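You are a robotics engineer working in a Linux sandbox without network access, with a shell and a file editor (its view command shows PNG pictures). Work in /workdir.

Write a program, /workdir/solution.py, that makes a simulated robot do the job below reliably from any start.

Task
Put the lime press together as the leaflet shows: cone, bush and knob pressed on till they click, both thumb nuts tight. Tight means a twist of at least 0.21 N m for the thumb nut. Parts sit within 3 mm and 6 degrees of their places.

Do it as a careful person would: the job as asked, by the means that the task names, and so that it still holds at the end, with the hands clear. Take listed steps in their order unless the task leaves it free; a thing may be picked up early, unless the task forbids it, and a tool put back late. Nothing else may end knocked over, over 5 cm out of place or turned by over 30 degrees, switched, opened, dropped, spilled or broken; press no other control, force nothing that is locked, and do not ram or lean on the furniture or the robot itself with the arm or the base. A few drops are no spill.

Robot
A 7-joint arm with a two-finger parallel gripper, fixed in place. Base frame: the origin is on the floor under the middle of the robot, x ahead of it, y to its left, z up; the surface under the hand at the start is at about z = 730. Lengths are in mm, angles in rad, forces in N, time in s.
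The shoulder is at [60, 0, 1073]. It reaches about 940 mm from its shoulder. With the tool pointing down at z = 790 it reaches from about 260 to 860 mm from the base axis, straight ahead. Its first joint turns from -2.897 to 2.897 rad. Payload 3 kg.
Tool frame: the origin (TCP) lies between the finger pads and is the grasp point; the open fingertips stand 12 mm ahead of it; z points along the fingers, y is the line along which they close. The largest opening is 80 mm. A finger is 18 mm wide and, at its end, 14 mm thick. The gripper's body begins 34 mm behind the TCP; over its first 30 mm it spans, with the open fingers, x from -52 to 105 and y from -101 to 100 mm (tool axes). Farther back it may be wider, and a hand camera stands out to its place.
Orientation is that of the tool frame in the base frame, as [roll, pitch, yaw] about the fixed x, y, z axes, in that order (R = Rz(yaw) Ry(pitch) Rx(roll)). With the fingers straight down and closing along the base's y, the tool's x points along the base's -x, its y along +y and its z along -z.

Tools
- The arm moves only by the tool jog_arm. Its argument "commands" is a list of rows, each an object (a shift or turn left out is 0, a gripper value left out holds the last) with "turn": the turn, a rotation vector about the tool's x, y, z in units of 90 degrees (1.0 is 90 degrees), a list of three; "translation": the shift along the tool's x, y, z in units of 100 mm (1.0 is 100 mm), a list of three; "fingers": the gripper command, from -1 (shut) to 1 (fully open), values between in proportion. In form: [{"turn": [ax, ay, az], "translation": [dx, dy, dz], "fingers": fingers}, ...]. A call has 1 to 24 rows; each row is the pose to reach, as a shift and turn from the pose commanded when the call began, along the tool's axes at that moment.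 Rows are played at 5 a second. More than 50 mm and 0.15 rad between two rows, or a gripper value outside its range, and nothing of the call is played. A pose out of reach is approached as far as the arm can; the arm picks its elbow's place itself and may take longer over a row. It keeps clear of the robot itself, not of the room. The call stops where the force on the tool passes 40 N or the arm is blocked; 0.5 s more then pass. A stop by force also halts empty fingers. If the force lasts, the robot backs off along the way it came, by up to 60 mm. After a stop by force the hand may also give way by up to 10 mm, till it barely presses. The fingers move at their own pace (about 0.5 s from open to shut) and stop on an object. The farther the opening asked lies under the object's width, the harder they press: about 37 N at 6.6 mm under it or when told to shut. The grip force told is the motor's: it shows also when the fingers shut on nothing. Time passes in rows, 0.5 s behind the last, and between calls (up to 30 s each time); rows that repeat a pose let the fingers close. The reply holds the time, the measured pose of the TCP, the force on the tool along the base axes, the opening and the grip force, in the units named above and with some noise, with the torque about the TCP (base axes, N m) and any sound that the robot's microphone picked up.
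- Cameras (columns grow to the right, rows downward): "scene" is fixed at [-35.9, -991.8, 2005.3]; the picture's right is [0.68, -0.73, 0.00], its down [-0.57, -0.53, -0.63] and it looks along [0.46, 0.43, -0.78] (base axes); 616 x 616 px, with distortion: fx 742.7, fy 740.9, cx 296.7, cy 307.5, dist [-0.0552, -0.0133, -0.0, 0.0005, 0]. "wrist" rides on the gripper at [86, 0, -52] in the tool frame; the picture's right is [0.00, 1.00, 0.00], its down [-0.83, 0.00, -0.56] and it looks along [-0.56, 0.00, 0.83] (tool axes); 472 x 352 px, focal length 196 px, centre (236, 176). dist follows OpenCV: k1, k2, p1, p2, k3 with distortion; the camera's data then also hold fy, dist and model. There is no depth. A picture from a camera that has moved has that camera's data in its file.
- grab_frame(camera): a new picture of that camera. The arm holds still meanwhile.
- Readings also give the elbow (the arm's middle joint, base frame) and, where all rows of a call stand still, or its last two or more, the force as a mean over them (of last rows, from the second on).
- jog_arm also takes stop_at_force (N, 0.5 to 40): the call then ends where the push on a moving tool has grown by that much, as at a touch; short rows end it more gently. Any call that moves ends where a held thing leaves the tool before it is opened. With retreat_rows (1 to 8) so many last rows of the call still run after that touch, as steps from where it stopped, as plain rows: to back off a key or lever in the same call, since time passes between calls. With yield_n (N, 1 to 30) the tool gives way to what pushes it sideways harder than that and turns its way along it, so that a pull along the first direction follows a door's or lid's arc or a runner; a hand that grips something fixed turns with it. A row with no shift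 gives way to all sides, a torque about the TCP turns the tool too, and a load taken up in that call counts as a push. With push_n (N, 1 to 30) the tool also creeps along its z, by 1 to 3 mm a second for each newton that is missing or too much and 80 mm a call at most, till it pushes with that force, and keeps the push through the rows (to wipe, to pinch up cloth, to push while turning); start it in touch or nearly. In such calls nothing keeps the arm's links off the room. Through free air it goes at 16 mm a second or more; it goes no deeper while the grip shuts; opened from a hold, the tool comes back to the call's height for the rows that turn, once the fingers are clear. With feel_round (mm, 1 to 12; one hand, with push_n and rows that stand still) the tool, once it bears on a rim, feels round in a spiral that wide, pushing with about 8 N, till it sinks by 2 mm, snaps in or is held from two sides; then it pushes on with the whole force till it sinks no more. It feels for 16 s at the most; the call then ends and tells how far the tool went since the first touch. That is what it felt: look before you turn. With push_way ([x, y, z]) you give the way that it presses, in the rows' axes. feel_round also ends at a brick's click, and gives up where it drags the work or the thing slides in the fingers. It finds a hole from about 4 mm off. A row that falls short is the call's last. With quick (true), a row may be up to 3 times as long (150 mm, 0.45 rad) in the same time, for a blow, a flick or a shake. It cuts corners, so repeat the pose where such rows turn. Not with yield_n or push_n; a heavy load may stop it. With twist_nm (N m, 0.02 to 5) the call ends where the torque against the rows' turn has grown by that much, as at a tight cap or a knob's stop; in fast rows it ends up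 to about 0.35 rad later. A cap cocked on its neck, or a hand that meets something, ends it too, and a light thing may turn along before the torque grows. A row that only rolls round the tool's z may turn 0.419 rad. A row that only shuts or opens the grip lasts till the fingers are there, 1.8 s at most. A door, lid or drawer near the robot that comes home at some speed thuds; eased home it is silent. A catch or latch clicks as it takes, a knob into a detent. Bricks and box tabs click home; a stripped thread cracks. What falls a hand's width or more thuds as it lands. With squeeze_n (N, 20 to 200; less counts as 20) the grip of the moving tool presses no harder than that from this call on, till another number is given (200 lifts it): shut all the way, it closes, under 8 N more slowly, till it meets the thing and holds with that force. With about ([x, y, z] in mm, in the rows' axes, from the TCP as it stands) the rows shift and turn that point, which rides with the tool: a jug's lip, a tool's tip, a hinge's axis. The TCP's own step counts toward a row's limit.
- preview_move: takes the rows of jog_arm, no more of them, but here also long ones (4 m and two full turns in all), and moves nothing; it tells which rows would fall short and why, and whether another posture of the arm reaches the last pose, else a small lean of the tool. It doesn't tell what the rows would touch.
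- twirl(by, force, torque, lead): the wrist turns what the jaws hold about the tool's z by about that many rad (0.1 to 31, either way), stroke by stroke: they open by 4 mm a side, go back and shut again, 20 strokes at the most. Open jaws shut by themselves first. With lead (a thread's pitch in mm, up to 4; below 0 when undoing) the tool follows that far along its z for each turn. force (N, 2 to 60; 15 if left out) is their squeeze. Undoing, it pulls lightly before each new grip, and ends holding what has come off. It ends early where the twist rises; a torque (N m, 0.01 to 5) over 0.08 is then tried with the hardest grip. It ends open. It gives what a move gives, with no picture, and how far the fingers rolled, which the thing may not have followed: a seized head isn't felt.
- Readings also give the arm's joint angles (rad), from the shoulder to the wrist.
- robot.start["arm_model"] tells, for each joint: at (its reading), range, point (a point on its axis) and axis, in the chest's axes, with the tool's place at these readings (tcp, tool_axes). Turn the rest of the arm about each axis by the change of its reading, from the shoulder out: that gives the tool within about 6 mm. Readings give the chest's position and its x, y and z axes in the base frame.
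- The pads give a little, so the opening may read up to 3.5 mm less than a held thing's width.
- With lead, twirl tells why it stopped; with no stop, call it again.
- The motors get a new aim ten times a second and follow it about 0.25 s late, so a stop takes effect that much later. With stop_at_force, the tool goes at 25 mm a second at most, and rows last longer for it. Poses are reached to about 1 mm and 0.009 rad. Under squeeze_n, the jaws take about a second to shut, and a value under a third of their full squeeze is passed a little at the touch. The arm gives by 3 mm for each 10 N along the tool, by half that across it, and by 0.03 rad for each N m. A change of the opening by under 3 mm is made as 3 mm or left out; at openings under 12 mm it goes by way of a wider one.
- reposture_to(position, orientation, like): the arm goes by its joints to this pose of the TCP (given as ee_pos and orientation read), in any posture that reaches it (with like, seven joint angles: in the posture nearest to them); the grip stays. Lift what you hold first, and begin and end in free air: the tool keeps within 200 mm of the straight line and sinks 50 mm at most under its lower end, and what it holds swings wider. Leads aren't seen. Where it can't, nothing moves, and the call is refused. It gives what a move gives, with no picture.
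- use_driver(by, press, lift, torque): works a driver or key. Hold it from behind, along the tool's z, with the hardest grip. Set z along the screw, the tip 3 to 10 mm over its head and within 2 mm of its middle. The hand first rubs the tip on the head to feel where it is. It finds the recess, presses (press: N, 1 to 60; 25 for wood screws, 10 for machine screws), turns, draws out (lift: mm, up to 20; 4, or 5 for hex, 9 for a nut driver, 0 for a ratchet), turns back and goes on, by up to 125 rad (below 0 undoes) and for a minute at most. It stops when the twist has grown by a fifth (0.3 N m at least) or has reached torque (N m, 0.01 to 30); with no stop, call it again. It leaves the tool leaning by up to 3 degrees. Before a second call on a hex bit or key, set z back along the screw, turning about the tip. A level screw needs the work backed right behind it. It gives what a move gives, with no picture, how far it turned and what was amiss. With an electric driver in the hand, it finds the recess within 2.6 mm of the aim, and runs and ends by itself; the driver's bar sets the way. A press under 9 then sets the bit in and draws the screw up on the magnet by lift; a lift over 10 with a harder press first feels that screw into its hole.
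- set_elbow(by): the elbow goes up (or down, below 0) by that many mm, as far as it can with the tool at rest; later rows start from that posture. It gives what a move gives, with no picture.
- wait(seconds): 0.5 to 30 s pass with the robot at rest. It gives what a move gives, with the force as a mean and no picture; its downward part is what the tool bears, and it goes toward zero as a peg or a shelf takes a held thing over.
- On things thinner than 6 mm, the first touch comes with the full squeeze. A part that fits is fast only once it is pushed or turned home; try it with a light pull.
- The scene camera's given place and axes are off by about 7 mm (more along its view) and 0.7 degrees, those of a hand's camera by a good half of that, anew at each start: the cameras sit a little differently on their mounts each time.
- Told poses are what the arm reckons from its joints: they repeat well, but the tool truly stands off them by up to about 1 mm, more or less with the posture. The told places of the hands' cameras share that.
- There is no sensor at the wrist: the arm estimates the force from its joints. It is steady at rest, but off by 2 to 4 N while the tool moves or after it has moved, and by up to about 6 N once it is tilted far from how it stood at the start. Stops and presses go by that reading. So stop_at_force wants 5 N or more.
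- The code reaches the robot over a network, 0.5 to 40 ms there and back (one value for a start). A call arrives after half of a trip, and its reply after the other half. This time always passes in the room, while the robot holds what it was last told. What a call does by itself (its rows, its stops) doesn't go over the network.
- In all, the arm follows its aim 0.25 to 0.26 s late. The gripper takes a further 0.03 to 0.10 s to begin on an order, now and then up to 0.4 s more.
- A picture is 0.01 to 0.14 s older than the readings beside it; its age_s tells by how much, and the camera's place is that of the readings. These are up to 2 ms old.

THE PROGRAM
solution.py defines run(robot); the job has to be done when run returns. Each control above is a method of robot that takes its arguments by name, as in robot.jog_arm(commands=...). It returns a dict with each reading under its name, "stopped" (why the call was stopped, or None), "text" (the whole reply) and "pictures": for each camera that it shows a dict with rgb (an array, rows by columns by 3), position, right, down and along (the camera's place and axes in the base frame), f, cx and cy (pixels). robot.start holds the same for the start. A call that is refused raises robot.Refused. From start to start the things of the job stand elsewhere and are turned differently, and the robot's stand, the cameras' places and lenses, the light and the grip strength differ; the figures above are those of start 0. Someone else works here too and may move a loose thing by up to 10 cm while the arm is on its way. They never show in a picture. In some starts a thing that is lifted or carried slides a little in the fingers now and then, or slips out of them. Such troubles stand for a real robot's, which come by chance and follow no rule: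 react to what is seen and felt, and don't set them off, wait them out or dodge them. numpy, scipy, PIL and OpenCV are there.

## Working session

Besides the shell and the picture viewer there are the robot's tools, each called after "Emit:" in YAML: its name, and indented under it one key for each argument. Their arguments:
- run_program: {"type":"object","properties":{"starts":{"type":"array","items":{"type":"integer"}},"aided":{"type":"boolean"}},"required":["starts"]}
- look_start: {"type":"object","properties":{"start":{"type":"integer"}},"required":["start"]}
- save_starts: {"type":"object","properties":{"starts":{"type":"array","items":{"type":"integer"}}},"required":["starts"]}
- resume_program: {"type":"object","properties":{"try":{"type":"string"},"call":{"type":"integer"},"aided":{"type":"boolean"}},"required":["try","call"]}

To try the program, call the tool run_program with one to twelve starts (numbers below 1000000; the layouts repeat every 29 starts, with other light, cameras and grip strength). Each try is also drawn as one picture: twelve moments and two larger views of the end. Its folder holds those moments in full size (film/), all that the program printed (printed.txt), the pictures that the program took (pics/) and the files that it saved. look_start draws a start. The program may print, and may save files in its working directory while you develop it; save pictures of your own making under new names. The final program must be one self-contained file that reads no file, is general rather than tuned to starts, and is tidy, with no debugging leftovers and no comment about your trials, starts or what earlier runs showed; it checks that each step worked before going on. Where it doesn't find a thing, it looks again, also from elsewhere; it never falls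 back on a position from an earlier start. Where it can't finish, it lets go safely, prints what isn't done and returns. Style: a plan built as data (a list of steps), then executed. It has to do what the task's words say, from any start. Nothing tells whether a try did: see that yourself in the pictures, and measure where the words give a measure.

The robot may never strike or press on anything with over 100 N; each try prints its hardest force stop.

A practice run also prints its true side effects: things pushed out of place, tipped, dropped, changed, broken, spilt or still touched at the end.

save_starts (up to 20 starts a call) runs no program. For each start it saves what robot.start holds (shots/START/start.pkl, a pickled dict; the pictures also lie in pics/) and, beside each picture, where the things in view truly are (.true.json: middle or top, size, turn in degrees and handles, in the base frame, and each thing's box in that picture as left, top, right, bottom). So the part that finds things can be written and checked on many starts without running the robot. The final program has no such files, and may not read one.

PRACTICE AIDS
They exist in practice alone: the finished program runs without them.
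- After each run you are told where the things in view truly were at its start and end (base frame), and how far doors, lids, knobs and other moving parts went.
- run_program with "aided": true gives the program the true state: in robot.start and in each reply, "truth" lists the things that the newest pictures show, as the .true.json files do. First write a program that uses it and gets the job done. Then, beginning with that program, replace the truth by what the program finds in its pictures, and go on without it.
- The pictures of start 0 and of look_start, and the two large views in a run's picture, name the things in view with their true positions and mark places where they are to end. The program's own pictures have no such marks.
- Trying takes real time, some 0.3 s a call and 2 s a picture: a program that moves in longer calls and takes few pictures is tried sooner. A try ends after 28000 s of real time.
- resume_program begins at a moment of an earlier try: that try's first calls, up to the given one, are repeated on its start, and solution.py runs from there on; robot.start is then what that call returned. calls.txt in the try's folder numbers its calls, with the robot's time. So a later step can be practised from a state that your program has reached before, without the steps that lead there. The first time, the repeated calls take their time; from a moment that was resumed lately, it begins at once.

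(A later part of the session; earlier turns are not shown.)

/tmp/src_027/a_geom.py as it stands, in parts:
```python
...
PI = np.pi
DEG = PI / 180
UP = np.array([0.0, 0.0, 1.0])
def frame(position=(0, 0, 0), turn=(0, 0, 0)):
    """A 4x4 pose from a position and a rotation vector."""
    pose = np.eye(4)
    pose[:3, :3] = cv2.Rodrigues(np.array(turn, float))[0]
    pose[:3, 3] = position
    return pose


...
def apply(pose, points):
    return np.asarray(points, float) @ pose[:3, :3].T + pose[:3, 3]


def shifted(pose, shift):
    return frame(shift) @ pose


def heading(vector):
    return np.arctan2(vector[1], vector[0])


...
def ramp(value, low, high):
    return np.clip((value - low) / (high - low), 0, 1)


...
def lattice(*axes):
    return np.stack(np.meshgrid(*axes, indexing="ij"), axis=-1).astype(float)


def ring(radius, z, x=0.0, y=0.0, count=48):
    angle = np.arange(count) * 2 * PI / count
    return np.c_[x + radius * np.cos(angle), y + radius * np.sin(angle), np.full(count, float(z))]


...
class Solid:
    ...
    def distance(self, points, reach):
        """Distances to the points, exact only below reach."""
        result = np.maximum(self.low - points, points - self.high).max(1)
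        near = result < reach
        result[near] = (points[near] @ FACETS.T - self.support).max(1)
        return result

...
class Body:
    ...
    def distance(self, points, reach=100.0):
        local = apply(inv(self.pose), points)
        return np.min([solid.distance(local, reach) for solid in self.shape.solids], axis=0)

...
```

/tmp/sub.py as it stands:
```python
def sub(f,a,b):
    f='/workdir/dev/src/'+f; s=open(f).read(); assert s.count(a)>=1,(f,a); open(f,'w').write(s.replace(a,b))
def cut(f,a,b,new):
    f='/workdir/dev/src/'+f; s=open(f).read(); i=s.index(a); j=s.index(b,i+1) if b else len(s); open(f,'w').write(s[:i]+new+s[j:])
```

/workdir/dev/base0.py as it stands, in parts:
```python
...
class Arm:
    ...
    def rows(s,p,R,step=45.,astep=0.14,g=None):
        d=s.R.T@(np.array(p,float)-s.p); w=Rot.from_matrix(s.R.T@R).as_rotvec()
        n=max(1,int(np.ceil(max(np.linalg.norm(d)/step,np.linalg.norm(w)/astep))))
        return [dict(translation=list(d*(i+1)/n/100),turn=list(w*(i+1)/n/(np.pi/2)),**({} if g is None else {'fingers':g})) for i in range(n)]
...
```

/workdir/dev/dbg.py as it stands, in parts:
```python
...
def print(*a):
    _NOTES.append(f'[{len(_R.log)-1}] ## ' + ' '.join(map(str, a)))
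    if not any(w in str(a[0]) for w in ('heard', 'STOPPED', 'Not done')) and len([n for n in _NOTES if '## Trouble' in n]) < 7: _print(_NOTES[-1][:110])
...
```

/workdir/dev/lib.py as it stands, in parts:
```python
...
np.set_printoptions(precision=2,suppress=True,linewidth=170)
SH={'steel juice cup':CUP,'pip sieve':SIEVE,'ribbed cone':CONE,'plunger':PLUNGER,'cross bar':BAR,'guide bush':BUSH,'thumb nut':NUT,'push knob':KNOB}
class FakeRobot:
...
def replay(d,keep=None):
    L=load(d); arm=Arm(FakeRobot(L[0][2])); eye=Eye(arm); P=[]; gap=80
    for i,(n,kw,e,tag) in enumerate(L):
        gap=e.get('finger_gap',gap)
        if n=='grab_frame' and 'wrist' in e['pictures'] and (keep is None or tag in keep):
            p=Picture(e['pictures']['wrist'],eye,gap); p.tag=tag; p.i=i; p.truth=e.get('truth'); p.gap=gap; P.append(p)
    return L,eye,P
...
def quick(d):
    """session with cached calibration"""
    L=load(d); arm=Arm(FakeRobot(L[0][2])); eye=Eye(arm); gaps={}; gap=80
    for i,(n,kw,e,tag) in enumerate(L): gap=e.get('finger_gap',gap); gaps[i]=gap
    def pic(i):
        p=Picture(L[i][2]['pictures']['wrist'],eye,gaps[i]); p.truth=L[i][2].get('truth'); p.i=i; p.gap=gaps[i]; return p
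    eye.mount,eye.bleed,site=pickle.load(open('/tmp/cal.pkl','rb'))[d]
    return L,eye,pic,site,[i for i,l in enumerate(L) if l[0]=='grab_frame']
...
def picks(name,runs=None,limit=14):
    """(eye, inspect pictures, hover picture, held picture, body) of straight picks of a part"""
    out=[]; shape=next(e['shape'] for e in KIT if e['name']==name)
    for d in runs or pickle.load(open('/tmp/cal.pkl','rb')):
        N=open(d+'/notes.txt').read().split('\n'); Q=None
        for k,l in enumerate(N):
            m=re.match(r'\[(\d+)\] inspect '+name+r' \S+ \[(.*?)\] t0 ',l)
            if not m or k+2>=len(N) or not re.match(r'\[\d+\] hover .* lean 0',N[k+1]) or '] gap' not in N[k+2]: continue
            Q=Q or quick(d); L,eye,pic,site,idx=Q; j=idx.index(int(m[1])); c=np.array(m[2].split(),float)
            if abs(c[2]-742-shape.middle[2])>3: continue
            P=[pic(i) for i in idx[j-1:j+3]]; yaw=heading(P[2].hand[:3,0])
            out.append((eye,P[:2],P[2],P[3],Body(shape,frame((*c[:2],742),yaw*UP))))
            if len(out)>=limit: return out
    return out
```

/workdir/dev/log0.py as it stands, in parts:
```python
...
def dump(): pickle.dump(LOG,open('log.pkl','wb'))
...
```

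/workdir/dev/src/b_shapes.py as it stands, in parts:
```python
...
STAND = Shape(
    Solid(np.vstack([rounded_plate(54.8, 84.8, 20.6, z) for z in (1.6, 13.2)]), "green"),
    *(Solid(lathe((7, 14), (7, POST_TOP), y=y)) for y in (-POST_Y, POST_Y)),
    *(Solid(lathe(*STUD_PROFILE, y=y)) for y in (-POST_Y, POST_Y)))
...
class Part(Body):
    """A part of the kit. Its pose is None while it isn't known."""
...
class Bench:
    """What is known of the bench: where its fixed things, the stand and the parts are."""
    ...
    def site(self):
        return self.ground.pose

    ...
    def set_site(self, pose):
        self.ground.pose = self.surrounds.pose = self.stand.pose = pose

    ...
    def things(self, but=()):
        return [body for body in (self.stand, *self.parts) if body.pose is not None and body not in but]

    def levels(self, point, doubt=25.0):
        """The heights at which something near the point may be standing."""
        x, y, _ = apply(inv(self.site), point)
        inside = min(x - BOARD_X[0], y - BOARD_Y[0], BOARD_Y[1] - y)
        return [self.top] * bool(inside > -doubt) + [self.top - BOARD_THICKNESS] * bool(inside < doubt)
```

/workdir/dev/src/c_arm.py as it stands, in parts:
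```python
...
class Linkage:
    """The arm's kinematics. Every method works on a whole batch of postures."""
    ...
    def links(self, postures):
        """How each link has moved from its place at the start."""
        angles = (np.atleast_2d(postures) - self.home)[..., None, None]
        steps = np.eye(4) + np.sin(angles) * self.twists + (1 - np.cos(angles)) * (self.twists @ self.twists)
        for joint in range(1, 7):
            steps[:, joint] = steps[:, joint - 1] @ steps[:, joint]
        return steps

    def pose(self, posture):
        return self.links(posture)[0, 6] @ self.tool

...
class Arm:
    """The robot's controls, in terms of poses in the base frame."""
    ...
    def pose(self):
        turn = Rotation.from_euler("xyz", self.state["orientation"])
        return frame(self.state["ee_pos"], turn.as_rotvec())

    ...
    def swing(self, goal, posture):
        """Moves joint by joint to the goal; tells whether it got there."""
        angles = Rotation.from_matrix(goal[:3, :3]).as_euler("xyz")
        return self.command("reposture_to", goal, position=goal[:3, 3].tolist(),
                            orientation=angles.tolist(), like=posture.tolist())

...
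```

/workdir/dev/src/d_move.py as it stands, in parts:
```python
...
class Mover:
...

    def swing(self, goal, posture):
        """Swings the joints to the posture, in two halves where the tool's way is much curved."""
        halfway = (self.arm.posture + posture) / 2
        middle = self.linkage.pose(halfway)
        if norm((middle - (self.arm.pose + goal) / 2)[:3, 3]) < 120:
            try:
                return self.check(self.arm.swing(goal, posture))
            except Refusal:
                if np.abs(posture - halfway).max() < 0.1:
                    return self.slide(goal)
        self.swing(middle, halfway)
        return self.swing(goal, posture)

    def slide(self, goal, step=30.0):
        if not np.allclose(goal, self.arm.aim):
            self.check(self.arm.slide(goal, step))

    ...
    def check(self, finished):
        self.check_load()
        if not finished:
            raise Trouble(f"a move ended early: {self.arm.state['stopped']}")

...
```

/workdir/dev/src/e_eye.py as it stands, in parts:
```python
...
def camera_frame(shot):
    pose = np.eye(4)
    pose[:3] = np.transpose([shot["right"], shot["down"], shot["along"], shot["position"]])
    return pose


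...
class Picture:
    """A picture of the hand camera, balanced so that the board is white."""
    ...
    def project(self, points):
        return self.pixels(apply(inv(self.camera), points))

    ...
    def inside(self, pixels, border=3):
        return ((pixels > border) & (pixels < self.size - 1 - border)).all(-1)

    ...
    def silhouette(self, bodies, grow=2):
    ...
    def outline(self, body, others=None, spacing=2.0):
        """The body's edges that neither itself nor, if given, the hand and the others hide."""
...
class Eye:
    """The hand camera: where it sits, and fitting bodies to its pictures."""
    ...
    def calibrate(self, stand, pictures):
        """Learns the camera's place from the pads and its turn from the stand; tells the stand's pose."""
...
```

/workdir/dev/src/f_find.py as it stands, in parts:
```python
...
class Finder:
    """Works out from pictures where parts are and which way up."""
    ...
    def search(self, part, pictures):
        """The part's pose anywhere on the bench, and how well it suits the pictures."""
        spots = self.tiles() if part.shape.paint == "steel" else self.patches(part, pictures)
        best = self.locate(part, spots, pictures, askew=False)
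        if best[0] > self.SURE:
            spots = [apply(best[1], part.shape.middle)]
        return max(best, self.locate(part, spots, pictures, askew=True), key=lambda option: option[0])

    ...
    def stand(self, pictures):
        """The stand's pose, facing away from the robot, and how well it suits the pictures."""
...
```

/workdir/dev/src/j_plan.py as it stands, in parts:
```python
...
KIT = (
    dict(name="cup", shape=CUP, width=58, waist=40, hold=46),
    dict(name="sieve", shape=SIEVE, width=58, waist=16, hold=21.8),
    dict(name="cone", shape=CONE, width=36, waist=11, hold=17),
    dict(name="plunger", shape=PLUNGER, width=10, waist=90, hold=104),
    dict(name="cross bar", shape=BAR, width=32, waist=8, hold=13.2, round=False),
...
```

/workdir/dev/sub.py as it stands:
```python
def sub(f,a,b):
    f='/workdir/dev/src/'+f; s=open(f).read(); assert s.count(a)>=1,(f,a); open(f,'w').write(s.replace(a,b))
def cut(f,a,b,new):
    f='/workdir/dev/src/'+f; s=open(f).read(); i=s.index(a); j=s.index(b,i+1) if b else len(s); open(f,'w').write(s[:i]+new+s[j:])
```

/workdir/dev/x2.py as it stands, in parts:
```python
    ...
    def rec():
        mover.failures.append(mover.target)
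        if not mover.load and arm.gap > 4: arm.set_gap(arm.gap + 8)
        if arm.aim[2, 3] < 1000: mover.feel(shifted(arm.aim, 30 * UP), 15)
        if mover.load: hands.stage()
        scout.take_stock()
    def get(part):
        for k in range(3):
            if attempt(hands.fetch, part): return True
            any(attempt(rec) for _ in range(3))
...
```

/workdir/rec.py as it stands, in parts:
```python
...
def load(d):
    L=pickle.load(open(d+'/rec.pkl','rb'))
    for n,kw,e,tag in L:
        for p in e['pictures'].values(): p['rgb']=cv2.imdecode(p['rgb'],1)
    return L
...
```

```bash
cd /workdir; cat > /tmp/t45.py <<'E'
import pickle,glob,numpy as np
np.set_printoptions(precision=2,suppress=True,linewidth=200)
R=[]
for d in sorted(glob.glob('runs/03[0-4]*')):
    L=pickle.load(open(d+'/rec.pkl','rb')); q=None
    for i,(n,kw,e,t) in enumerate(L):
        if n=='reposture_to': R.append((d[5:],i,q,np.array(kw['like']),np.array(e['joint angles']),e['stopped']))
        if 'joint angles' in e: q=np.array(e['joint angles'])
pickle.dump(R,open('/tmp/swings.pkl','wb'))
ok=[r for r in R if not r[5]]; dev=np.array([np.abs(r[3]-r[4]).max() for r in ok]); print(len(R),np.percentile(dev,[50,90,99,99.9,100]))
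for r,d in zip(ok,dev):
    if d>0.1: print(r[0],r[1],'from',r[2],'like',r[3],'got',r[4])
lk=np.array([r[3] for r in ok]); print(lk.min(0),lk.max(0)); print(np.array(L[0][2]['arm_model']['range']).T)
for r in ok:
    if abs(r[3][4])>1.3: print('q5',r[0],r[1],r[3],np.abs(r[3]-r[4]).max().round(2))
E
python3 /tmp/t45.py | head -70
```

```text
3294 [0.02 0.06 0.17 0.24 0.34]
030_start0 46 from [-0.27  0.02  0.06  1.95  0.06  1.37  0.28] like [ 0.24  0.03 -0.02  1.94 -0.06  1.37 -0.26] got [-0.05  0.04  0.27  1.94 -0.07  1.37 -0.26]
030_start0 84 from [-0.13  0.16  0.05  2.49 -0.02  0.49 -3.21] like [-0.16  0.07  0.    2.62  0.    0.45 -1.2 ] got [-0.02  0.07 -0.13  2.63  0.02  0.45 -1.22]
030_start1 8 from [ 0.29  0.29 -0.03  1.59 -0.1   1.44 -0.49] like [ 0.69  0.04 -0.01  1.93 -0.02  1.38 -0.09] got [ 0.52  0.04  0.16  1.93 -0.03  1.38 -0.09]
030_start15 10 from [-0.02 -0.19  0.01  2.2   0.    1.34 -0.02] like [ 0.45 -0.    0.03  1.99  0.1   1.35  0.45] got [ 0.21 -0.    0.27  1.98  0.1   1.35  0.45]
030_start15 300 from [ 0.33  0.11  0.07  2.62 -0.02  0.41  1.46] like [ 0.32  0.09  0.    2.65  0.    0.4  -0.73] got [ 0.2   0.09  0.11  2.65 -0.02  0.39 -0.72]
030_start19 10 from [-0.11 -0.16 -0.    2.17 -0.03  1.34 -0.1 ] like [ 0.37 -0.05  0.02  2.04  0.08  1.35  0.37] got [ 0.13 -0.05  0.26  2.04  0.09  1.35  0.36]
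030_start25 8 from [-0.44  0.19 -0.09  1.73 -0.09  1.4  -0.5 ] like [-0.08 -0.04 -0.01  2.03 -0.02  1.36 -0.08] got [-0.19 -0.04  0.1   2.03 -0.01  1.36 -0.08]
030_start9 113 from [-0.14  0.14  0.06  2.51 -0.02  0.5  -3.21] like [-0.15  0.05 -0.    2.63  0.    0.46 -1.2 ] got [-0.04  0.05 -0.1   2.63  0.01  0.46 -1.21]
031_start10 63 from [ 0.26  0.16  0.07  2.47 -0.01  0.51 -3.33] like [ 0.25  0.07  0.    2.61  0.    0.47 -1.32] got [ 0.36  0.07 -0.11  2.6   0.02  0.47 -1.34]
031_start11 6 from [ 0.23 -0.57  0.    2.37  0.    1.35 -0.  ] like [-0.52  0.09 -0.04  1.87 -0.11  1.36 -0.53] got [-0.4   0.09 -0.17  1.88 -0.1   1.36 -0.53]
031_start11 68 from [-0.46  0.18 -0.    1.75  0.01  1.42  0.04] like [-0.15 -0.    0.03  1.98  0.08  1.36  0.35] got [-0.26 -0.    0.14  1.98  0.08  1.35  0.35]
031_start12 59 from [ 0.2   0.16  0.05  2.43 -0.02  0.55 -3.4 ] like [ 0.15  0.07  0.    2.57  0.    0.5  -1.42] got [ 0.27  0.07 -0.12  2.57  0.02  0.5  -1.43]
031_start12 154 from [-0.53  0.52 -0.    1.57  0.    1.05  1.03] like [-0.9   0.86  0.29  1.79 -0.15 -0.3  -3.33] got [-0.87  0.85  0.23  1.78 -0.26 -0.3  -3.2 ]
031_start12 170 from [ 1.15  0.52 -0.62  2.35 -1.27  0.56 -0.57] like [ 0.24 -0.07  0.    2.56  0.    0.65 -0.81] got [ 0.41 -0.07 -0.17  2.56 -0.02  0.65 -0.8 ]
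031_start12 266 from [-0.33  0.03  0.11  1.95  0.06  1.37  0.26] like [ 0.24  0.03 -0.02  1.95 -0.06  1.37 -0.27] got [-0.1   0.03  0.32  1.95 -0.07  1.37 -0.27]
031_start14 8 from [ 0.42  0.2  -0.09  1.73 -0.07  1.4  -0.43] like [ 0.77  0.01 -0.    1.96 -0.    1.38 -0.  ] got [ 0.64  0.01  0.13  1.96  0.    1.37 -0.  ]
031_start14 10 from [ 0.64  0.01  0.13  1.96  0.    1.37 -0.  ] like [1.19 0.19 0.03 1.74 0.08 1.4  0.41] got [1.08 0.19 0.14 1.74 0.06 1.4  0.43]
031_start16 8 from [ 0.39  0.19 -0.06  1.74 -0.08  1.41 -0.41] like [0.77 0.01 0.   1.96 0.   1.38 0.01] got [0.62 0.02 0.15 1.96 0.   1.38 0.01]
031_start3 8 from [ 0.28  0.26 -0.02  1.65 -0.1   1.42 -0.48] like [ 0.68  0.02 -0.01  1.96 -0.02  1.38 -0.08] got [ 0.5   0.01  0.18  1.96 -0.02  1.37 -0.07]
031_start4 8 from [ 0.33  0.3  -0.08  1.59 -0.08  1.44 -0.51] like [ 0.68  0.04 -0.01  1.93 -0.02  1.38 -0.1 ] got [ 0.56  0.04  0.12  1.93 -0.03  1.38 -0.1 ]
031_start4 278 from [ 0.3   0.29 -0.03  1.6  -0.1   1.44 -0.5 ] like [ 0.69  0.04 -0.01  1.93 -0.02  1.38 -0.1 ] got [ 0.53  0.03  0.16  1.94 -0.03  1.38 -0.09]
031_start8 8 from [ 0.33  0.28 -0.07  1.61 -0.08  1.44 -0.5 ] like [ 0.7   0.03 -0.01  1.94 -0.02  1.38 -0.09] got [ 0.56  0.03  0.13  1.94 -0.02  1.38 -0.09]
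031_start8 10 from [ 0.56  0.03  0.13  1.94 -0.02  1.38 -0.09] like [1.12 0.13 0.02 1.82 0.07 1.39 0.33] got [1.02 0.13 0.13 1.82 0.06 1.39 0.34]
032_start17 10 from [-0.09 -0.17 -0.01  2.17 -0.02  1.34 -0.09] like [ 0.38 -0.05  0.03  2.04  0.08  1.35  0.37] got [ 0.14 -0.05  0.25  2.04  0.09  1.35  0.36]
032_start17 217 from [-0.01  0.17  0.04  2.43 -0.01  0.54 -2.59] like [ 0.03  0.08  0.    2.57 -0.    0.49 -0.49] got [ 0.16  0.07 -0.13  2.57  0.02  0.49 -0.51]
032_start17 269 from [ 0.08  0.17  0.35  2.44  0.39  0.2  -0.73] like [ 0.35  0.03  0.    2.33 -0.    0.78 -0.69] got [ 0.25  0.03  0.1   2.33 -0.    0.78 -0.69]
032_start18 8 from [ 0.55  0.1  -0.07  1.86 -0.06  1.39 -0.29] like [0.93 0.03 0.01 1.94 0.03 1.38 0.14] got [0.78 0.03 0.17 1.94 0.03 1.38 0.14]
032_start2 8 from [-0.3   0.11 -0.07  1.85 -0.07  1.39 -0.36] like [ 0.08 -0.01  0.01  1.99  0.02  1.37  0.08] got [-0.05 -0.01  0.14  1.99  0.02  1.37  0.08]
032_start22 10 from [-0.11 -0.16  0.    2.16 -0.02  1.35 -0.09] like [ 0.37 -0.04  0.03  2.03  0.08  1.35  0.37] got [ 0.13 -0.04  0.27  2.03  0.09  1.35  0.37]
032_start26 10 from [-0.02 -0.19  0.02  2.19  0.    1.34  0.01] like [0.45 0.01 0.03 1.97 0.1  1.35 0.46] got [0.21 0.01 0.27 1.97 0.1  1.35 0.46]
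032_start27 196 from [-0.99  0.4  -0.02  1.74 -0.    1.   -1.78] like [-1.    0.13 -0.    1.89 -0.    1.12  0.05] got [-0.9   0.13 -0.11  1.89  0.02  1.11  0.04]
032_start28 8 from [-0.31  0.05 -0.07  1.92 -0.08  1.37 -0.35] like [ 0.08 -0.06  0.01  2.04  0.02  1.36  0.09] got [-0.07 -0.06  0.15  2.05  0.03  1.36  0.09]
032_start28 91 from [ 0.15 -0.21 -0.    2.22 -0.08  1.33 -0.33] like [ 0.45 -0.03  0.06  2.03  0.19  1.26  0.94] got [ 0.28 -0.02  0.23  2.02  0.19  1.26  0.93]
032_start28 232 from [-0.27  0.09 -0.1   1.87 -0.07  1.38 -0.36] like [ 0.09 -0.02  0.01  2.    0.02  1.37  0.09] got [-0.02 -0.02  0.12  2.    0.02  1.37  0.08]
032_start28 258 from [ 0.15 -0.21 -0.01  2.22 -0.08  1.33 -0.33] like [ 0.45 -0.03  0.06  2.03  0.19  1.26  0.94] got [ 0.28 -0.02  0.22  2.02  0.19  1.26  0.93]
032_start28 264 from [-0.31  0.09 -0.07  1.87 -0.07  1.38 -0.35] like [ 0.09 -0.02  0.01  2.    0.02  1.37  0.09] got [-0.06 -0.02  0.15  2.    0.02  1.37  0.08]
032_start28 282 from [ 0.16 -0.21 -0.01  2.21 -0.07  1.33 -0.33] like [ 0.45 -0.03  0.06  2.03  0.19  1.26  0.94] got [ 0.28 -0.02  0.22  2.03  0.19  1.26  0.93]
032_start28 289 from [-0.31  0.09 -0.07  1.87 -0.07  1.38 -0.35] like [ 0.09 -0.02  0.01  2.    0.02  1.37  0.09] got [-0.06 -0.02  0.15  2.    0.02  1.36  0.08]
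032_start28 315 from [ 0.15 -0.21 -0.01  2.22 -0.08  1.33 -0.33] like [ 0.45 -0.03  0.06  2.03  0.19  1.26  0.94] got [ 0.28 -0.03  0.23  2.03  0.19  1.26  0.93]
032_start28 339 from [ 0.15 -0.21 -0.01  2.22 -0.07  1.33 -0.34] like [ 0.45 -0.03  0.06  2.03  0.19  1.26  0.94] got [ 0.27 -0.03  0.23  2.03  0.19  1.26  0.93]
032_start28 346 from [-0.31  0.09 -0.07  1.86 -0.07  1.38 -0.35] like [ 0.09 -0.02  0.01  2.    0.02  1.37  0.09] got [-0.06 -0.02  0.15  2.    0.02  1.37  0.09]
032_start28 372 from [ 0.15 -0.21 -0.    2.21 -0.07  1.33 -0.33] like [ 0.45 -0.03  0.06  2.03  0.19  1.26  0.94] got [ 0.27 -0.03  0.23  2.03  0.19  1.25  0.94]
032_start28 378 from [-0.31  0.09 -0.06  1.87 -0.07  1.38 -0.35] like [ 0.09 -0.02  0.01  2.    0.02  1.37  0.09] got [-0.07 -0.02  0.15  2.    0.02  1.37  0.08]
032_start28 396 from [ 0.15 -0.21 -0.01  2.21 -0.07  1.33 -0.33] like [ 0.45 -0.03  0.06  2.03  0.19  1.26  0.94] got [ 0.28 -0.03  0.23  2.03  0.19  1.26  0.94]
032_start28 403 from [-0.26  0.09 -0.12  1.87 -0.07  1.38 -0.36] like [ 0.09 -0.02  0.01  2.    0.02  1.37  0.09] got [-0.01 -0.02  0.1   2.    0.02  1.37  0.08]
032_start28 429 from [ 0.16 -0.21 -0.02  2.22 -0.08  1.33 -0.33] like [ 0.45 -0.03  0.06  2.03  0.19  1.26  0.94] got [ 0.29 -0.03  0.21  2.03  0.19  1.25  0.93]
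032_start28 435 from [-0.3   0.09 -0.07  1.86 -0.07  1.38 -0.35] like [ 0.09 -0.02  0.01  2.    0.02  1.37  0.09] got [-0.06 -0.02  0.15  2.    0.02  1.37  0.09]
032_start28 453 from [ 0.15 -0.21 -0.01  2.22 -0.07  1.33 -0.33] like [ 0.45 -0.03  0.06  2.03  0.19  1.26  0.94] got [ 0.28 -0.03  0.23  2.03  0.19  1.25  0.93]
032_start28 460 from [-0.31  0.09 -0.06  1.87 -0.07  1.38 -0.35] like [ 0.09 -0.02  0.01  2.    0.02  1.37  0.09] got [-0.07 -0.02  0.15  2.01  0.02  1.36  0.08]
032_start28 486 from [ 0.15 -0.21 -0.01  2.21 -0.07  1.33 -0.33] like [ 0.45 -0.03  0.06  2.03  0.19  1.26  0.94] got [ 0.28 -0.03  0.23  2.03  0.19  1.25  0.93]
032_start28 492 from [-0.31  0.09 -0.06  1.87 -0.07  1.38 -0.35] like [ 0.09 -0.02  0.01  2.    0.02  1.37  0.09] got [-0.06 -0.02  0.15  2.    0.02  1.37  0.09]
032_start28 510 from [ 0.15 -0.21 -0.01  2.21 -0.07  1.33 -0.33] like [ 0.45 -0.03  0.06  2.03  0.19  1.26  0.94] got [ 0.28 -0.03  0.23  2.03  0.19  1.26  0.94]
032_start28 543 from [ 0.14 -0.21  0.    2.22 -0.07  1.33 -0.34] like [ 0.45 -0.03  0.06  2.03  0.19  1.26  0.94] got [ 0.27 -0.02  0.24  2.02  0.19  1.26  0.93]
032_start28 549 from [-0.3   0.09 -0.07  1.87 -0.07  1.38 -0.35] like [ 0.09 -0.02  0.01  2.    0.02  1.37  0.09] got [-0.06 -0.02  0.14  2.    0.02  1.37  0.08]
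032_start28 567 from [ 0.15 -0.21 -0.    2.21 -0.07  1.33 -0.33] like [ 0.45 -0.03  0.06  2.03  0.19  1.26  0.94] got [ 0.27 -0.03  0.23  2.03  0.19  1.26  0.94]
032_start28 600 from [ 0.16 -0.21 -0.02  2.21 -0.08  1.33 -0.33] like [ 0.45 -0.03  0.06  2.03  0.19  1.26  0.94] got [ 0.29 -0.03  0.21  2.03  0.19  1.26  0.93]
032_start28 606 from [-0.3   0.09 -0.07  1.87 -0.07  1.38 -0.35] like [ 0.09 -0.02  0.01  2.    0.02  1.37  0.09] got [-0.05 -0.02  0.14  2.    0.02  1.36  0.09]
032_start28 624 from [ 0.16 -0.21 -0.02  2.22 -0.07  1.33 -0.33] like [ 0.45 -0.03  0.06  2.03  0.19  1.26  0.94] got [ 0.28 -0.03  0.22  2.03  0.19  1.26  0.93]
032_start28 631 from [-0.3   0.09 -0.07  1.87 -0.07  1.38 -0.35] like [ 0.09 -0.02  0.01  2.    0.02  1.37  0.09] got [-0.06 -0.02  0.15  2.    0.02  1.37  0.08]
033_start2 8 from [-0.31  0.1  -0.06  1.86 -0.07  1.38 -0.35] like [ 0.08 -0.01  0.01  2.    0.02  1.37  0.08] got [-0.06 -0.02  0.15  2.    0.02  1.37  0.08]
033_start22 10 from [-0.1  -0.16 -0.01  2.16 -0.02  1.35 -0.1 ] like [ 0.37 -0.04  0.03  2.03  0.08  1.35  0.37] got [ 0.14 -0.04  0.26  2.03  0.09  1.34  0.37]
033_start26 10 from [-0.02 -0.19  0.01  2.19  0.    1.35  0.  ] like [0.45 0.01 0.03 1.97 0.1  1.35 0.46] got [0.21 0.01 0.27 1.97 0.1  1.34 0.47]
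034_start113 10 from [-0.02 -0.19  0.01  2.19  0.    1.35 -0.02] like [ 0.45 -0.    0.03  1.99  0.1   1.35  0.45] got [ 0.21 -0.01  0.27  1.99  0.1   1.35  0.45]
034_start113 152 from [ 0.   -0.17 -0.01  2.18  0.    1.34  0.  ] like [0.45 0.02 0.03 1.96 0.1  1.35 0.46] got [0.23 0.02 0.25 1.96 0.09 1.35 0.46]
034_start113 314 from [-0.01 -0.18  0.01  2.18  0.    1.35  0.  ] like [0.45 0.02 0.03 1.96 0.1  1.35 0.46] got [0.22 0.02 0.27 1.96 0.09 1.35 0.46]
034_start113 343 from [-0.01 -0.17  0.01  2.18  0.    1.35  0.  ] like [0.45 0.02 0.03 1.96 0.1  1.35 0.46] got [0.22 0.02 0.27 1.96 0.1  1.35 0.46]
034_start113 382 from [-0.01 -0.18  0.01  2.18  0.    1.34  0.  ] like [0.45 0.02 0.03 1.96 0.1  1.35 0.46] got [0.22 0.02 0.27 1.96 0.09 1.35 0.46]
034_start113 420 from [-0.   -0.17  0.    2.18  0.    1.35  0.  ] like [0.45 0.02 0.03 1.96 0.1  1.35 0.46] got [0.23 0.02 0.26 1.96 0.09 1.35 0.46]
034_start113 514 from [-0.39  0.32  0.01  2.25 -0.01  0.57 -1.94] like [ 0.39  0.54 -0.74  2.5  -0.43 -0.22  1.02] got [ 0.36  0.52 -0.66  2.51 -0.2  -0.21  0.81]Exception ignored on flushing sys.stdout:
BrokenPipeError: [Errno 32] Broken pipe
```

```bash
cd /workdir; cat > /tmp/t46.py <<'E'
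exec(open('/workdir/dev/lib.py').read())
R=pickle.load(open('/tmp/swings.pkl','rb')); ok=[r for r in R if not r[5]]
lk=np.array([r[3] for r in ok]); print(lk.min(0),lk.max(0))
st=pickle.load(open('shots/0/start.pkl','rb')); K=Linkage(st); print(K.range.T)
for r in ok:
    if abs(r[3][4])>1.25: print('q5',r[0],r[1],r[2],r[3],np.abs(r[3]-r[4]).max().round(2))
for r in R:
    if r[5]: print('STOP',r[0],r[1],r[2],r[3],r[4],r[5][:25])
L=pickle.load(open('runs/034_start306/rec.pkl','rb')); K=Linkage(L[0][2]); a=np.array(L[796][2]['joint angles']); b=np.array(L[797][1]['like']); c=np.array(L[797][2]['joint angles'])
g=K.pose(b); 
for t in (0.5,0.55,0.6,0.65,0.7):
    e=a+(c-a)/t; print(t,e,K.pose(e)[:3,3],Rotation.from_matrix(K.pose(e)[:3,:3]@g[:3,:3].T).magnitude())
print(Rotation.from_matrix(g[:3,:3]).as_euler('xyz'),L[797][1]['orientation'])
E
python3 /tmp/t46.py
```

```text
[-1.59 -0.57 -1.45  0.69 -2.13 -0.33 -3.49] [2.2  1.22 1.23 2.81 1.26 1.96 1.92]
[[-2.86 -1.73 -2.86  0.1  -2.86 -0.58 -3.65]
 [ 2.86  1.73  2.86  3.04  2.86  3.12  2.08]]
q5 034_start113 224 [ 0.53  0.32  0.03  2.11 -0.02  0.71 -1.51] [ 1.75  0.77 -1.04  2.23 -1.56  0.37 -0.41] 0.04
q5 034_start113 587 [ 0.68  0.56 -0.44  2.06 -0.55  0.4   1.61] [-0.48  0.39  0.66  2.35  1.26  0.81  0.63] 0.02
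q5 034_start113 616 [ 0.33  0.21  0.01  2.42  0.    0.51 -0.71] [ 0.76  0.44 -0.15  2.32 -1.43  0.91 -0.48] 0.01
q5 034_start113 654 [ 0.28  0.27  0.04  2.36 -0.02  0.52 -1.75] [ 1.37  0.48 -0.8   2.46 -2.13  0.64 -0.1 ] 0.05
q5 034_start113 738 [-0.33  0.1   0.06  2.57 -0.01  0.47 -1.3 ] [ 0.68  0.38 -0.62  2.5  -1.39  0.76 -0.43] 0.03
q5 034_start204 176 [ 1.07  0.76 -0.    1.41  0.    0.98  1.3 ] [ 2.01  0.34 -0.9   2.36 -1.35  0.6  -0.77] 0.09
q5 034_start204 196 [ 0.6   0.46  0.26  2.05  0.37  0.95 -2.37] [ 1.96  0.58 -0.86  2.3  -1.37  0.45 -0.61] 0.05
q5 034_start306 801 [0.33 0.45 0.24 1.62 0.3  1.31 0.95] [ 2.2   0.55 -1.45  2.41 -1.63  0.23 -0.62] 0.04
STOP 030_start1 200 [ 0.26  0.61  0.02  1.87 -0.01  0.66 -0.24] [ 0.7   0.43  0.    1.61  0.    1.1  -1.66] [ 0.28  0.6   0.02  1.86  0.    0.68 -0.31] the held thing left the t
STOP 030_start1 265 [ 0.47  0.46  0.05  2.08 -0.03  0.61 -3.13] [ 0.61  0.42  0.    1.67  0.    1.05 -3.06] [ 0.47  0.46  0.05  2.08 -0.03  0.61 -3.13] the held thing left the t
STOP 031_start4 272 [ 0.14  0.73  0.05  1.74 -0.06  0.67 -3.44] [ 0.7   0.43 -0.    1.62 -0.    1.1  -1.66] [ 0.27  0.66  0.04  1.71 -0.04  0.77 -3.04] the held thing left the t
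STOP 032_start28 226 [-0.31  0.6   0.02  2.   -0.02  0.55 -1.59] [ 0.08  0.3   0.    1.76  0.    1.09 -1.5 ] [ 0.01  0.34  0.01  1.81 -0.01  0.98 -1.51] the held thing left the t
STOP 034_start204 346 [ 0.25  1.08  0.11  1.02  0.26  1.38 -2.39] [-0.08  0.9   0.33  1.51  1.18  0.94 -1.07] [ 0.22  1.13  0.1   0.93  0.48  1.44 -1.57] the held thing left the t
STOP 034_start306 797 [ 0.2   0.83  0.29  1.5   0.38  0.8  -1.71] [-0.4   0.64  0.99  2.32  1.58  0.4   0.43] [0.35 0.66 0.23 1.7  0.3  1.04 0.87] the force on the tool pas
0.5 [0.51 0.49 0.17 1.89 0.22 1.27 3.45] [442.38 366.82 878.72] 1.9292750613541507
0.55 [0.48 0.52 0.18 1.85 0.23 1.23 2.98] [463.64 372.64 874.03] 1.572606941892187
0.6 [0.46 0.55 0.19 1.82 0.25 1.19 2.59] [481.75 376.64 870.43] 1.3029484404178275
0.65 [0.44 0.57 0.2  1.8  0.26 1.16 2.26] [497.33 379.38 867.62] 1.1132342250873966
0.7 [0.42 0.59 0.21 1.78 0.27 1.14 1.98] [510.87 381.23 865.36] 0.9975985798370057
[ 3.14 -1.01  1.57] [3.141592653589793, -1.0076828731674783, 1.5707963267948963]
```

```bash
cd /workdir; cat > /tmp/t47.py <<'E'
exec(open('/workdir/dev/lib.py').read())
for d,i in (('034_start306',797),('034_start204',346),('031_start4',272),('032_start28',226)):
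    L=pickle.load(open(f'runs/{d}/rec.pkl','rb')); K=Linkage(L[0][2]); j=max(k for k in range(i) if 'joint angles' in L[k][2]); a=np.array(L[j][2]['joint angles']); b=np.array(L[i][1]['like']); c=np.array(L[i][2]['joint angles'])
    A,B,C=K.pose(a),K.pose(b),K.pose(c); print(d,'dt',L[i][2]['clock']-L[j][2]['clock'],'\n A',A[:3,3],A[:3,2],A[:3,0],'\n C',C[:3,3],C[:3,2],C[:3,0],'\n B',B[:3,3],B[:3,2],B[:3,0])
    ts=np.linspace(0,1,41); P=[K.pose(a+t*(b-a)) for t in ts]; e=[(norm((p-C)[:3,3]),Rotation.from_matrix(p[:3,:3]@C[:3,:3].T).magnitude()) for p in P]; e=np.array(e)
    k=e[:,0].argmin(); print(' nearest pos',ts[k],e[k],P[k][:3,2]); k=e[:,1].argmin(); print(' nearest rot',ts[k],e[k])
# durations against joint distance
R=pickle.load(open('/tmp/swings.pkl','rb')); rows=[]
for d in sorted(glob.glob('runs/03[0-4]*')):
    L=pickle.load(open(d+'/rec.pkl','rb'))
    for i,(n,kw,e,t) in enumerate(L):
        if n=='reposture_to' and not e['stopped'] and L[i-1][0]=='jog_arm' and i>1:
            rows.append((e['clock']-L[i-1][2]['clock'],*np.abs(np.array(e['joint angles'])-L[i-1][2]['joint angles']),norm(np.subtract(e['ee_pos'],L[i-1][2]['ee_pos']))))
pickle.dump(np.array(rows),open('/tmp/dur.pkl','wb'))
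E
python3 /tmp/t47.py
```

```text
034_start306 dt 4.099999999999909 
 A [695.17 355.1  848.39] [-0.12  0.45 -0.88] [ 0.23 -0.85 -0.47] 
 C [564.99 383.72 858.  ] [-0.38  0.22 -0.9 ] [-0.79  0.43  0.44] 
 B [467.63 354.58 848.13] [ 0.    0.85 -0.53] [-0.    0.53  0.85]
 nearest pos 0.65 [9.91 0.85] [-0.07  0.83 -0.55]
 nearest rot 0.7250000000000001 [22.51  0.82]
034_start204 dt 2.0 
 A [713.76 283.29 813.25] [-0.4   0.24 -0.89] [ 0.77 -0.44 -0.47] 
 C [725.28 291.23 828.73] [-0.43  0.43 -0.79] [ 0.01 -0.88 -0.48] 
 B [753.92 257.23 855.05] [ 0.07  0.9  -0.43] [-0.93 -0.1  -0.36]
 nearest pos 0.4 [2.25 0.29] [-0.31  0.63 -0.71]
 nearest rot 0.42500000000000004 [2.88 0.29]
031_start4 dt 2.6000000000000227 
 A [711.33 122.01 795.02] [-0. -0. -1.] [ 0.87  0.5  -0.  ] 
 C [702.95 202.33 845.83] [ 0. -0. -1.] [0.97 0.22 0.  ] 
 B [ 573.86  435.74 1016.64] [ 0. -0. -1.] [ 0.71 -0.71  0.  ]
 nearest pos 0.225 [4.7  0.01] [ 0.   -0.01 -1.  ]
 nearest rot 0.225 [4.7  0.01]
032_start28 dt 2.099999999999966 
 A [ 638.21 -171.07  794.64] [-0.  0. -1.] [-0.25 -0.97  0.  ] 
 C [701.22  10.31 996.86] [ 0.01 -0.   -1.  ] [-0.04 -1.    0.  ] 
 B [ 695.48   48.05 1040.1 ] [-0. -0. -1.] [ 0. -1.  0.]
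 nearest pos 0.8250000000000001 [3.94 0.02] [-0. -0. -1.]
 nearest rot 0.8500000000000001 [5.44 0.02]
```

```bash
cd /workdir
cat > /tmp/t48.py <<'E'
exec(open('/workdir/dev/lib.py').read())
R=pickle.load(open('/tmp/swings.pkl','rb')); K=Linkage(pickle.load(open('shots/0/start.pkl','rb'))); out=[]
for r in R:
    path=np.linspace(r[2],r[3],5); ups=(K.links(path)[:,6]@K.tool)[:,2,:3]; lin=np.linspace(ups[0],ups[-1],5); lin/=norm(lin,axis=1,keepdims=True)
    out.append(norm(ups-lin,axis=1).max())
print(np.percentile(out,[10,50,75,90,95,99,100]), [np.mean(np.array(out)>t).round(2) for t in (.03,.05,.08,.12)])
E
python3 /tmp/t48.py; python3 rec.py runs/034_start306 1 3 0:19
```

```text
[0.   0.   0.01 0.04 0.09 0.34 0.92] [np.float64(0.14), np.float64(0.09), np.float64(0.06), np.float64(0.03)]
```

View /workdir/v/a.png

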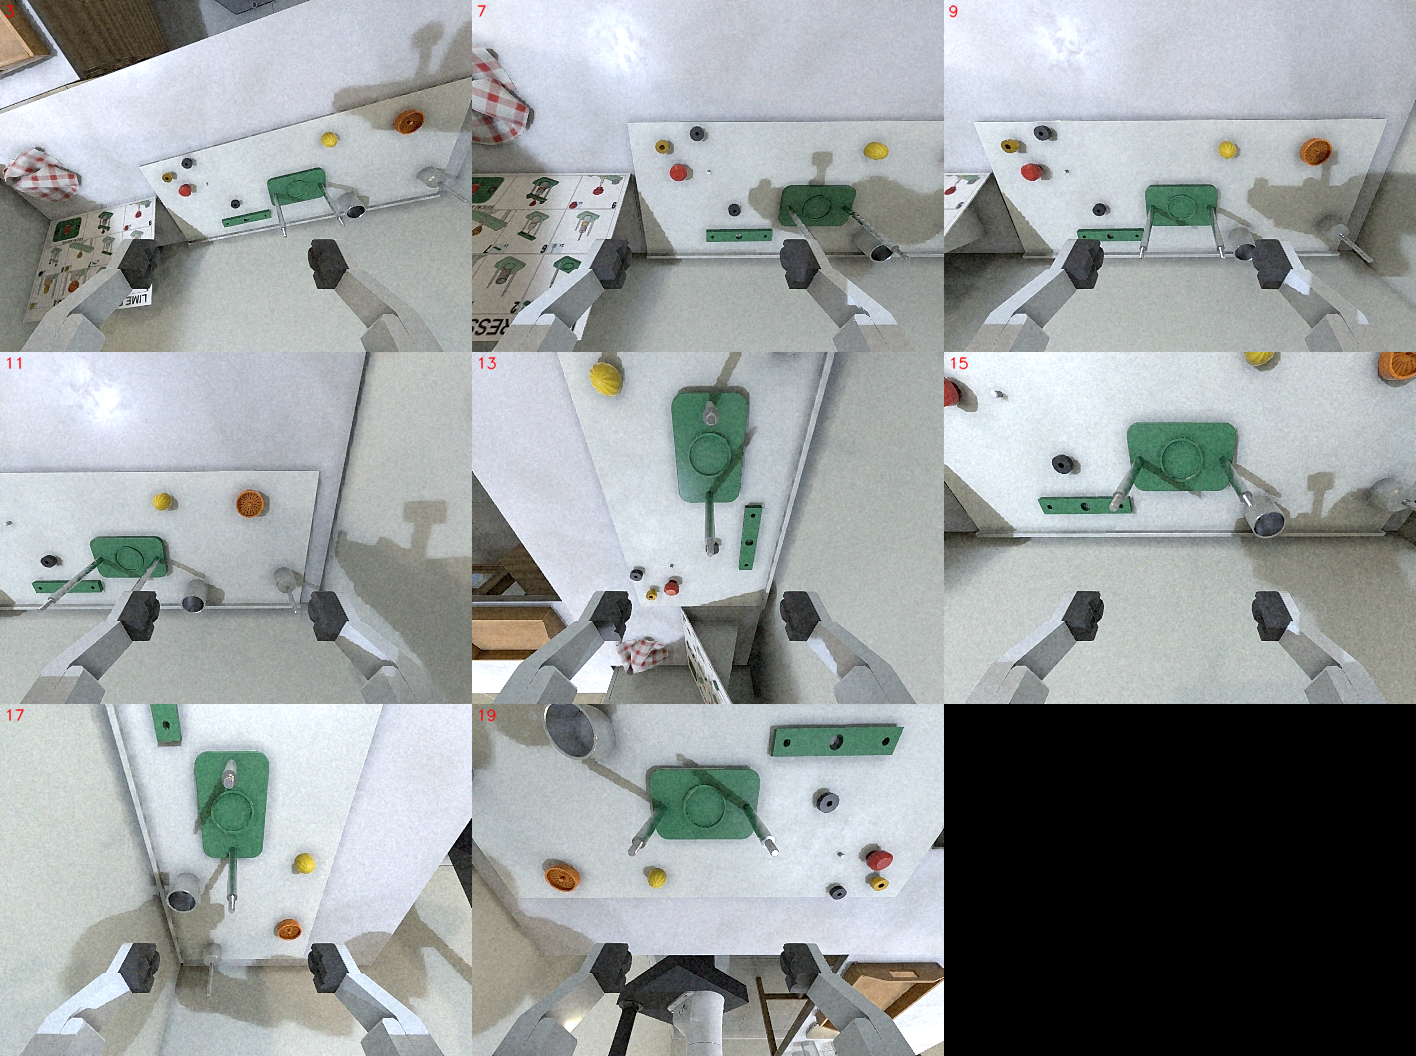

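```bash
cd /workdir; cp -r dev/src dev/src_034; cat > /tmp/e8.py <<'E'
exec(open('/workdir/dev/sub.py').read())
cut('d_move.py','    def swing(','    def slide(','''    def swing(self, goal, posture):
        """Swings the joints to the posture, in halves wherever the tool's way or its tilt would bow."""
        postures = np.linspace(self.arm.posture, posture, 5)
        poses = self.linkage.links(postures)[:, 6] @ self.linkage.tool
        chord = np.linspace(poses[0], poses[-1], 5)
        ups = chord[:, 2, :3] / norm(chord[:, 2, :3], axis=1, keepdims=True)
        if norm((poses - chord)[2, :3, 3]) < 120 and norm(poses[:, 2, :3] - ups, axis=1).max() < 0.04:
            try:
                return self.check(self.arm.swing(goal, posture))
            except Refusal:
                if np.abs(posture - postures[2]).max() < 0.1:
                    return self.slide(goal)
        self.swing(poses[2], postures[2])
        return self.swing(goal, posture)

''')
E
python3 /tmp/e8.py
cat > /tmp/mk_steel.py <<'E'
exec(open('/workdir/dev/lib.py').read())
cal=pickle.load(open('/tmp/cal.pkl','rb')); cases=[]
for d in sorted(glob.glob('runs/03[0124]*')):
    L=load(d); arm=Arm(FakeRobot(L[0][2])); eye=Eye(arm); gaps={}; gap=80
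    for i,(n,kw,e,tag) in enumerate(L): gap=e.get('finger_gap',gap); gaps[i]=gap
    idx=[i for i,l in enumerate(L) if l[0]=='grab_frame']; P=[Picture(L[i][2]['pictures']['wrist'],eye,gaps[i]) for i in idx[:12]]
    l,pose=Finder(eye,Bench([])).stand(P[:1]); site=eye.calibrate(Body(STAND,pose),P); cal[d]=(eye.mount,eye.bleed,site)
    start={k:v for k,v in L[0][2].items()}
    def case(ii,kind,names):
        T={}
        for i in ii:
            for t in L[i][2].get('truth') or []: T[t['name'],tuple(t['centre']) if 'nut' in t['name'] else 0]=t
        for nm in names:
            if (nm,0) in T: cases.append(dict(d=d,kind=kind,name=nm,ii=ii,start=start,shots=[L[i][2]['pictures']['wrist'] for i in ii],gaps=[gaps[i] for i in ii],cal=cal[d],T=list(T.values()),t=T[nm,0]))
    case(idx[:8],'first',('steel juice cup','plunger')); case(idx[1:4],'survey',('steel juice cup','plunger'))
    if '034' in d:
        N=open(d+'/notes.txt').read(); seen={}
        for m in re.finditer(r'\[(\d+)\] (find|inspect) (cup|plunger) .*true (\[.*\]) t(\d+)',N):
            i=int(m[1]); j=idx.index(i)
            if int(m[5])<20: continue
            sv=abs(camera_frame(L[i][2]['pictures']['wrist'])[2,3]-1155)<25
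            kind='lying' if sv else 'close'
            if (m[2]=='inspect')==sv: continue
            if kind=='close' and norm(np.array(re.search(r'\[(.*?)\]',m[0][m[0].index(m[3]):])[1].split(),float)-eval(m[4]))>40: continue
            k=(m[3],kind,eval(m[4])[0]//20); seen[k]=seen.get(k,0)+1
            if seen[k]<=4: case(idx[j-(2 if sv else 1):j+1],kind,({'cup':'steel juice cup'}.get(m[3],m[3]),))
    print(d,round(site[2,3],1),end='; ')
pickle.dump(cal,open('/tmp/cal.pkl','wb')); pickle.dump(cases,open('/tmp/steel.pkl','wb'))
import collections; print(collections.Counter((c['kind'],c['name']) for c in cases))
E
time python3 /tmp/mk_steel.py
```

```text
runs/030_start0 742.2; runs/030_start1 741.7; runs/030_start15 741.9; runs/030_start19 742.3; runs/030_start25 742.5; runs/030_start9 741.7; runs/031_start10 742.4; runs/031_start11 741.5; runs/031_start12 742.3; runs/031_start14 742.3; runs/031_start16 742.8; runs/031_start3 741.7; runs/031_start4 742.1; runs/031_start6 742.2; runs/031_start8 741.9; runs/032_start17 744.0; runs/032_start18 741.9; runs/032_start2 741.6; runs/032_start21 741.8; runs/032_start22 742.3; runs/032_start24 742.0; runs/032_start26 742.1; runs/032_start27 742.0; runs/032_start28 742.3; runs/034_start113 741.6; runs/034_start204 742.3; runs/034_start306 741.7; Counter({('first', 'steel juice cup'): 27, ('first', 'plunger'): 27, ('survey', 'steel juice cup'): 27, ('survey', 'plunger'): 27, ('lying', 'plunger'): 10, ('lying', 'steel juice cup'): 5, ('close', 'plunger'): 4, ('close', 'steel juice cup'): 2})
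real	0m42.219s
user	0m41.518s
sys	0m0.912s
```

```bash
cd /workdir; cat > /tmp/t49.py <<'E'
exec(open('/workdir/dev/lib.py').read())
from multiprocessing import Pool
cases=pickle.load(open('/tmp/steel.pkl','rb'))
def setup(c):
    arm=Arm(FakeRobot(c['start'])); eye=Eye(arm); eye.mount,eye.bleed,site=c['cal']
    bench=Bench([Part(pose=None,**e) for e in KIT]); bench.set_site(site)
    for t in c['T']:
        if t['name'] in SH and t['name'] not in('plunger','steel juice cup') and t['tilt']<5:
            p=next((p for p in bench.parts if p.shape is SH[t['name']] and p.pose is None),None)
            if p: p.pose=frame(t['centre'],t['yaw']*DEG*UP)@frame(-p.shape.middle)
    part=next(p for p in bench.parts if p.shape is SH[c['name']])
    return eye,bench,part,[Picture(s,eye,g) for s,g in zip(c['shots'],c['gaps'])]
def maps(p,v):
    right, down = np.gradient(p.smooth, axis=(1, 0))
    across = [np.sqrt(np.square(x * right + y * down).mean(2)) for x, y, _ in ring(1, 0, count=16)[:8].tolist()]
    lo,hi=(p.grain,2*p.grain+0.025) if v[0]==0 else (0.5*p.grain,2*p.grain+0.012)
    M=[ramp(across[i] - across[i - 4], lo,hi).astype(np.float32) for i in range(8)]
    if v[1]: M=[m-v[1]*cv2.blur(m,(15,15)) for m in M]
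    M=np.array(M)
    if v[2]: M[:,p.silhouette(p.blinds)]=0.1
    return M
V=[(0,0,0),(0,1,0),(0,1,1),(1,0,0),(1,1,1),(1,1.5,1)]
def job(c):
    eye,bench,part,P=setup(c); f=Finder(eye,bench); t=c['t']; ac=np.arange(-48,49,3); sh=lattice(ac,ac,[0]).reshape(-1,3)
    MM=[np.stack([maps(p,v) for v in V],-1) for p in P]
    lying=t['tilt']>20; tilt=(100 if part.name=='plunger' else 90)*DEG*lying; n=1 if not lying else 36 if part.name=='plunger' else 16
    spots=apply(bench.site,lattice(*(np.arange(*span,96)+48 for span in f.AREA),[20])).reshape(-1,3); out=[]; t0=time.time()
    for spot in spots:
      for level in bench.levels(spot,50):
        for spin in np.arange(n)*2*PI/n:
            pose=frame(turn=spin*UP)@frame(turn=(tilt,0,0))@frame(-part.shape.middle); pose=shifted(pose,(*spot[:2],level-apply(pose,part.shape.points)[:,2].min())); body=Body(part.shape,pose)
            tot,cnt=np.zeros((len(sh),len(V))),0.5
            for p,M in zip(P,MM):
                depth=apply(inv(p.camera),body.middle)[2]
                if depth<40 or not p.inside(p.project(body.middle),0): continue
                o=p.outline(body,None,spacing=p.focal/depth*body.shape.radius/9)
                if len(o.points)<10: continue
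                px=p.project(apply(pose,o.points)+sh[:,None]); d=np.round(heading(o.normals.T)*8/PI).astype(int)%8
                col,row=np.moveaxis(np.clip(px.round().astype(int),0,p.size-1),-1,0); tot+=M[d,row,col].mean(1); cnt+=1
            m=body.middle+sh; ok=np.min([b.distance(m,10) for b in (bench.surrounds,*bench.things())],axis=0)>10
            near=norm(m-t['centre'],axis=1)<12; far=(norm(m-t['centre'],axis=1)>45)&ok
            out.append([np.max(tot[k]/cnt,axis=0,initial=-1) for k in (near,far)])
    o=np.array(out); return c['d'][5:],c['kind'],part.name,o[:,0].max(0),o[:,1].max(0),(o[:,1]>o[:,0].max(0)).sum(0),time.time()-t0
if __name__=='__main__':
  with Pool(2) as pool:
    R=pool.map(job,[c for c in cases if c['kind']!='close'],1)
  for kind in ('first','survey','lying'):
    for nm in('cup','plunger'):
        r=[x for x in R if x[1]==kind and x[2]==nm]; q=np.array([x[3]/x[4] for x in r]); rk=np.array([x[5] for x in r])
        print(kind,nm,len(r),'ratio med',np.median(q,0),'min',q.min(0),'rank>0',(rk>0).sum(0),'rank>5',(rk>5).sum(0),'t',round(np.mean([x[6] for x in r])))
E
time OMP_NUM_THREADS=1 timeout 560 python3 /tmp/t49.py
```

```text
first cup 27 ratio med [2.2  3.29 3.46 1.93 3.06 3.64] min [1.6  1.81 1.88 1.42 1.62 1.57] rank>0 [0 0 0 0 0 0] rank>5 [0 0 0 0 0 0] t 4
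first plunger 27 ratio med [1.19 1.6  1.59 1.23 1.8  3.4 ] min [ 0.44  0.19  0.19  0.55  0.28 -1.3 ] rank>0 [4 2 2 3 2 2] rank>5 [2 2 2 2 2 2] t 2
survey cup 27 ratio med [1.54 2.5  2.44 1.49 2.26 2.59] min [0.92 1.04 1.17 0.95 1.24 1.58] rank>0 [2 0 0 2 0 0] rank>5 [0 0 0 0 0 0] t 2
survey plunger 27 ratio med [0.9  1.14 1.14 0.98 1.38 2.09] min [ 0.29  0.12  0.12  0.44  0.24 -0.36] rank>0 [18  9  8 15  3  2] rank>5 [3 2 2 2 2 2] t 1
lying cup 5 ratio med [0.59 0.58 0.58 0.68 0.67 0.49] min [0.56 0.55 0.56 0.63 0.59 0.23] rank>0 [5 5 5 5 5 5] rank>5 [4 5 5 4 5 5] t 17
lying plunger 10 ratio med [0.99 1.   0.96 0.99 0.96 0.58] min [0.54 0.63 0.66 0.61 0.68 0.25] rank>0 [5 5 5 5 6 8] rank>5 [4 3 4 2 2 6] t 32
real	6m20.061s
user	12m7.390s
sys	0m7.683s
```

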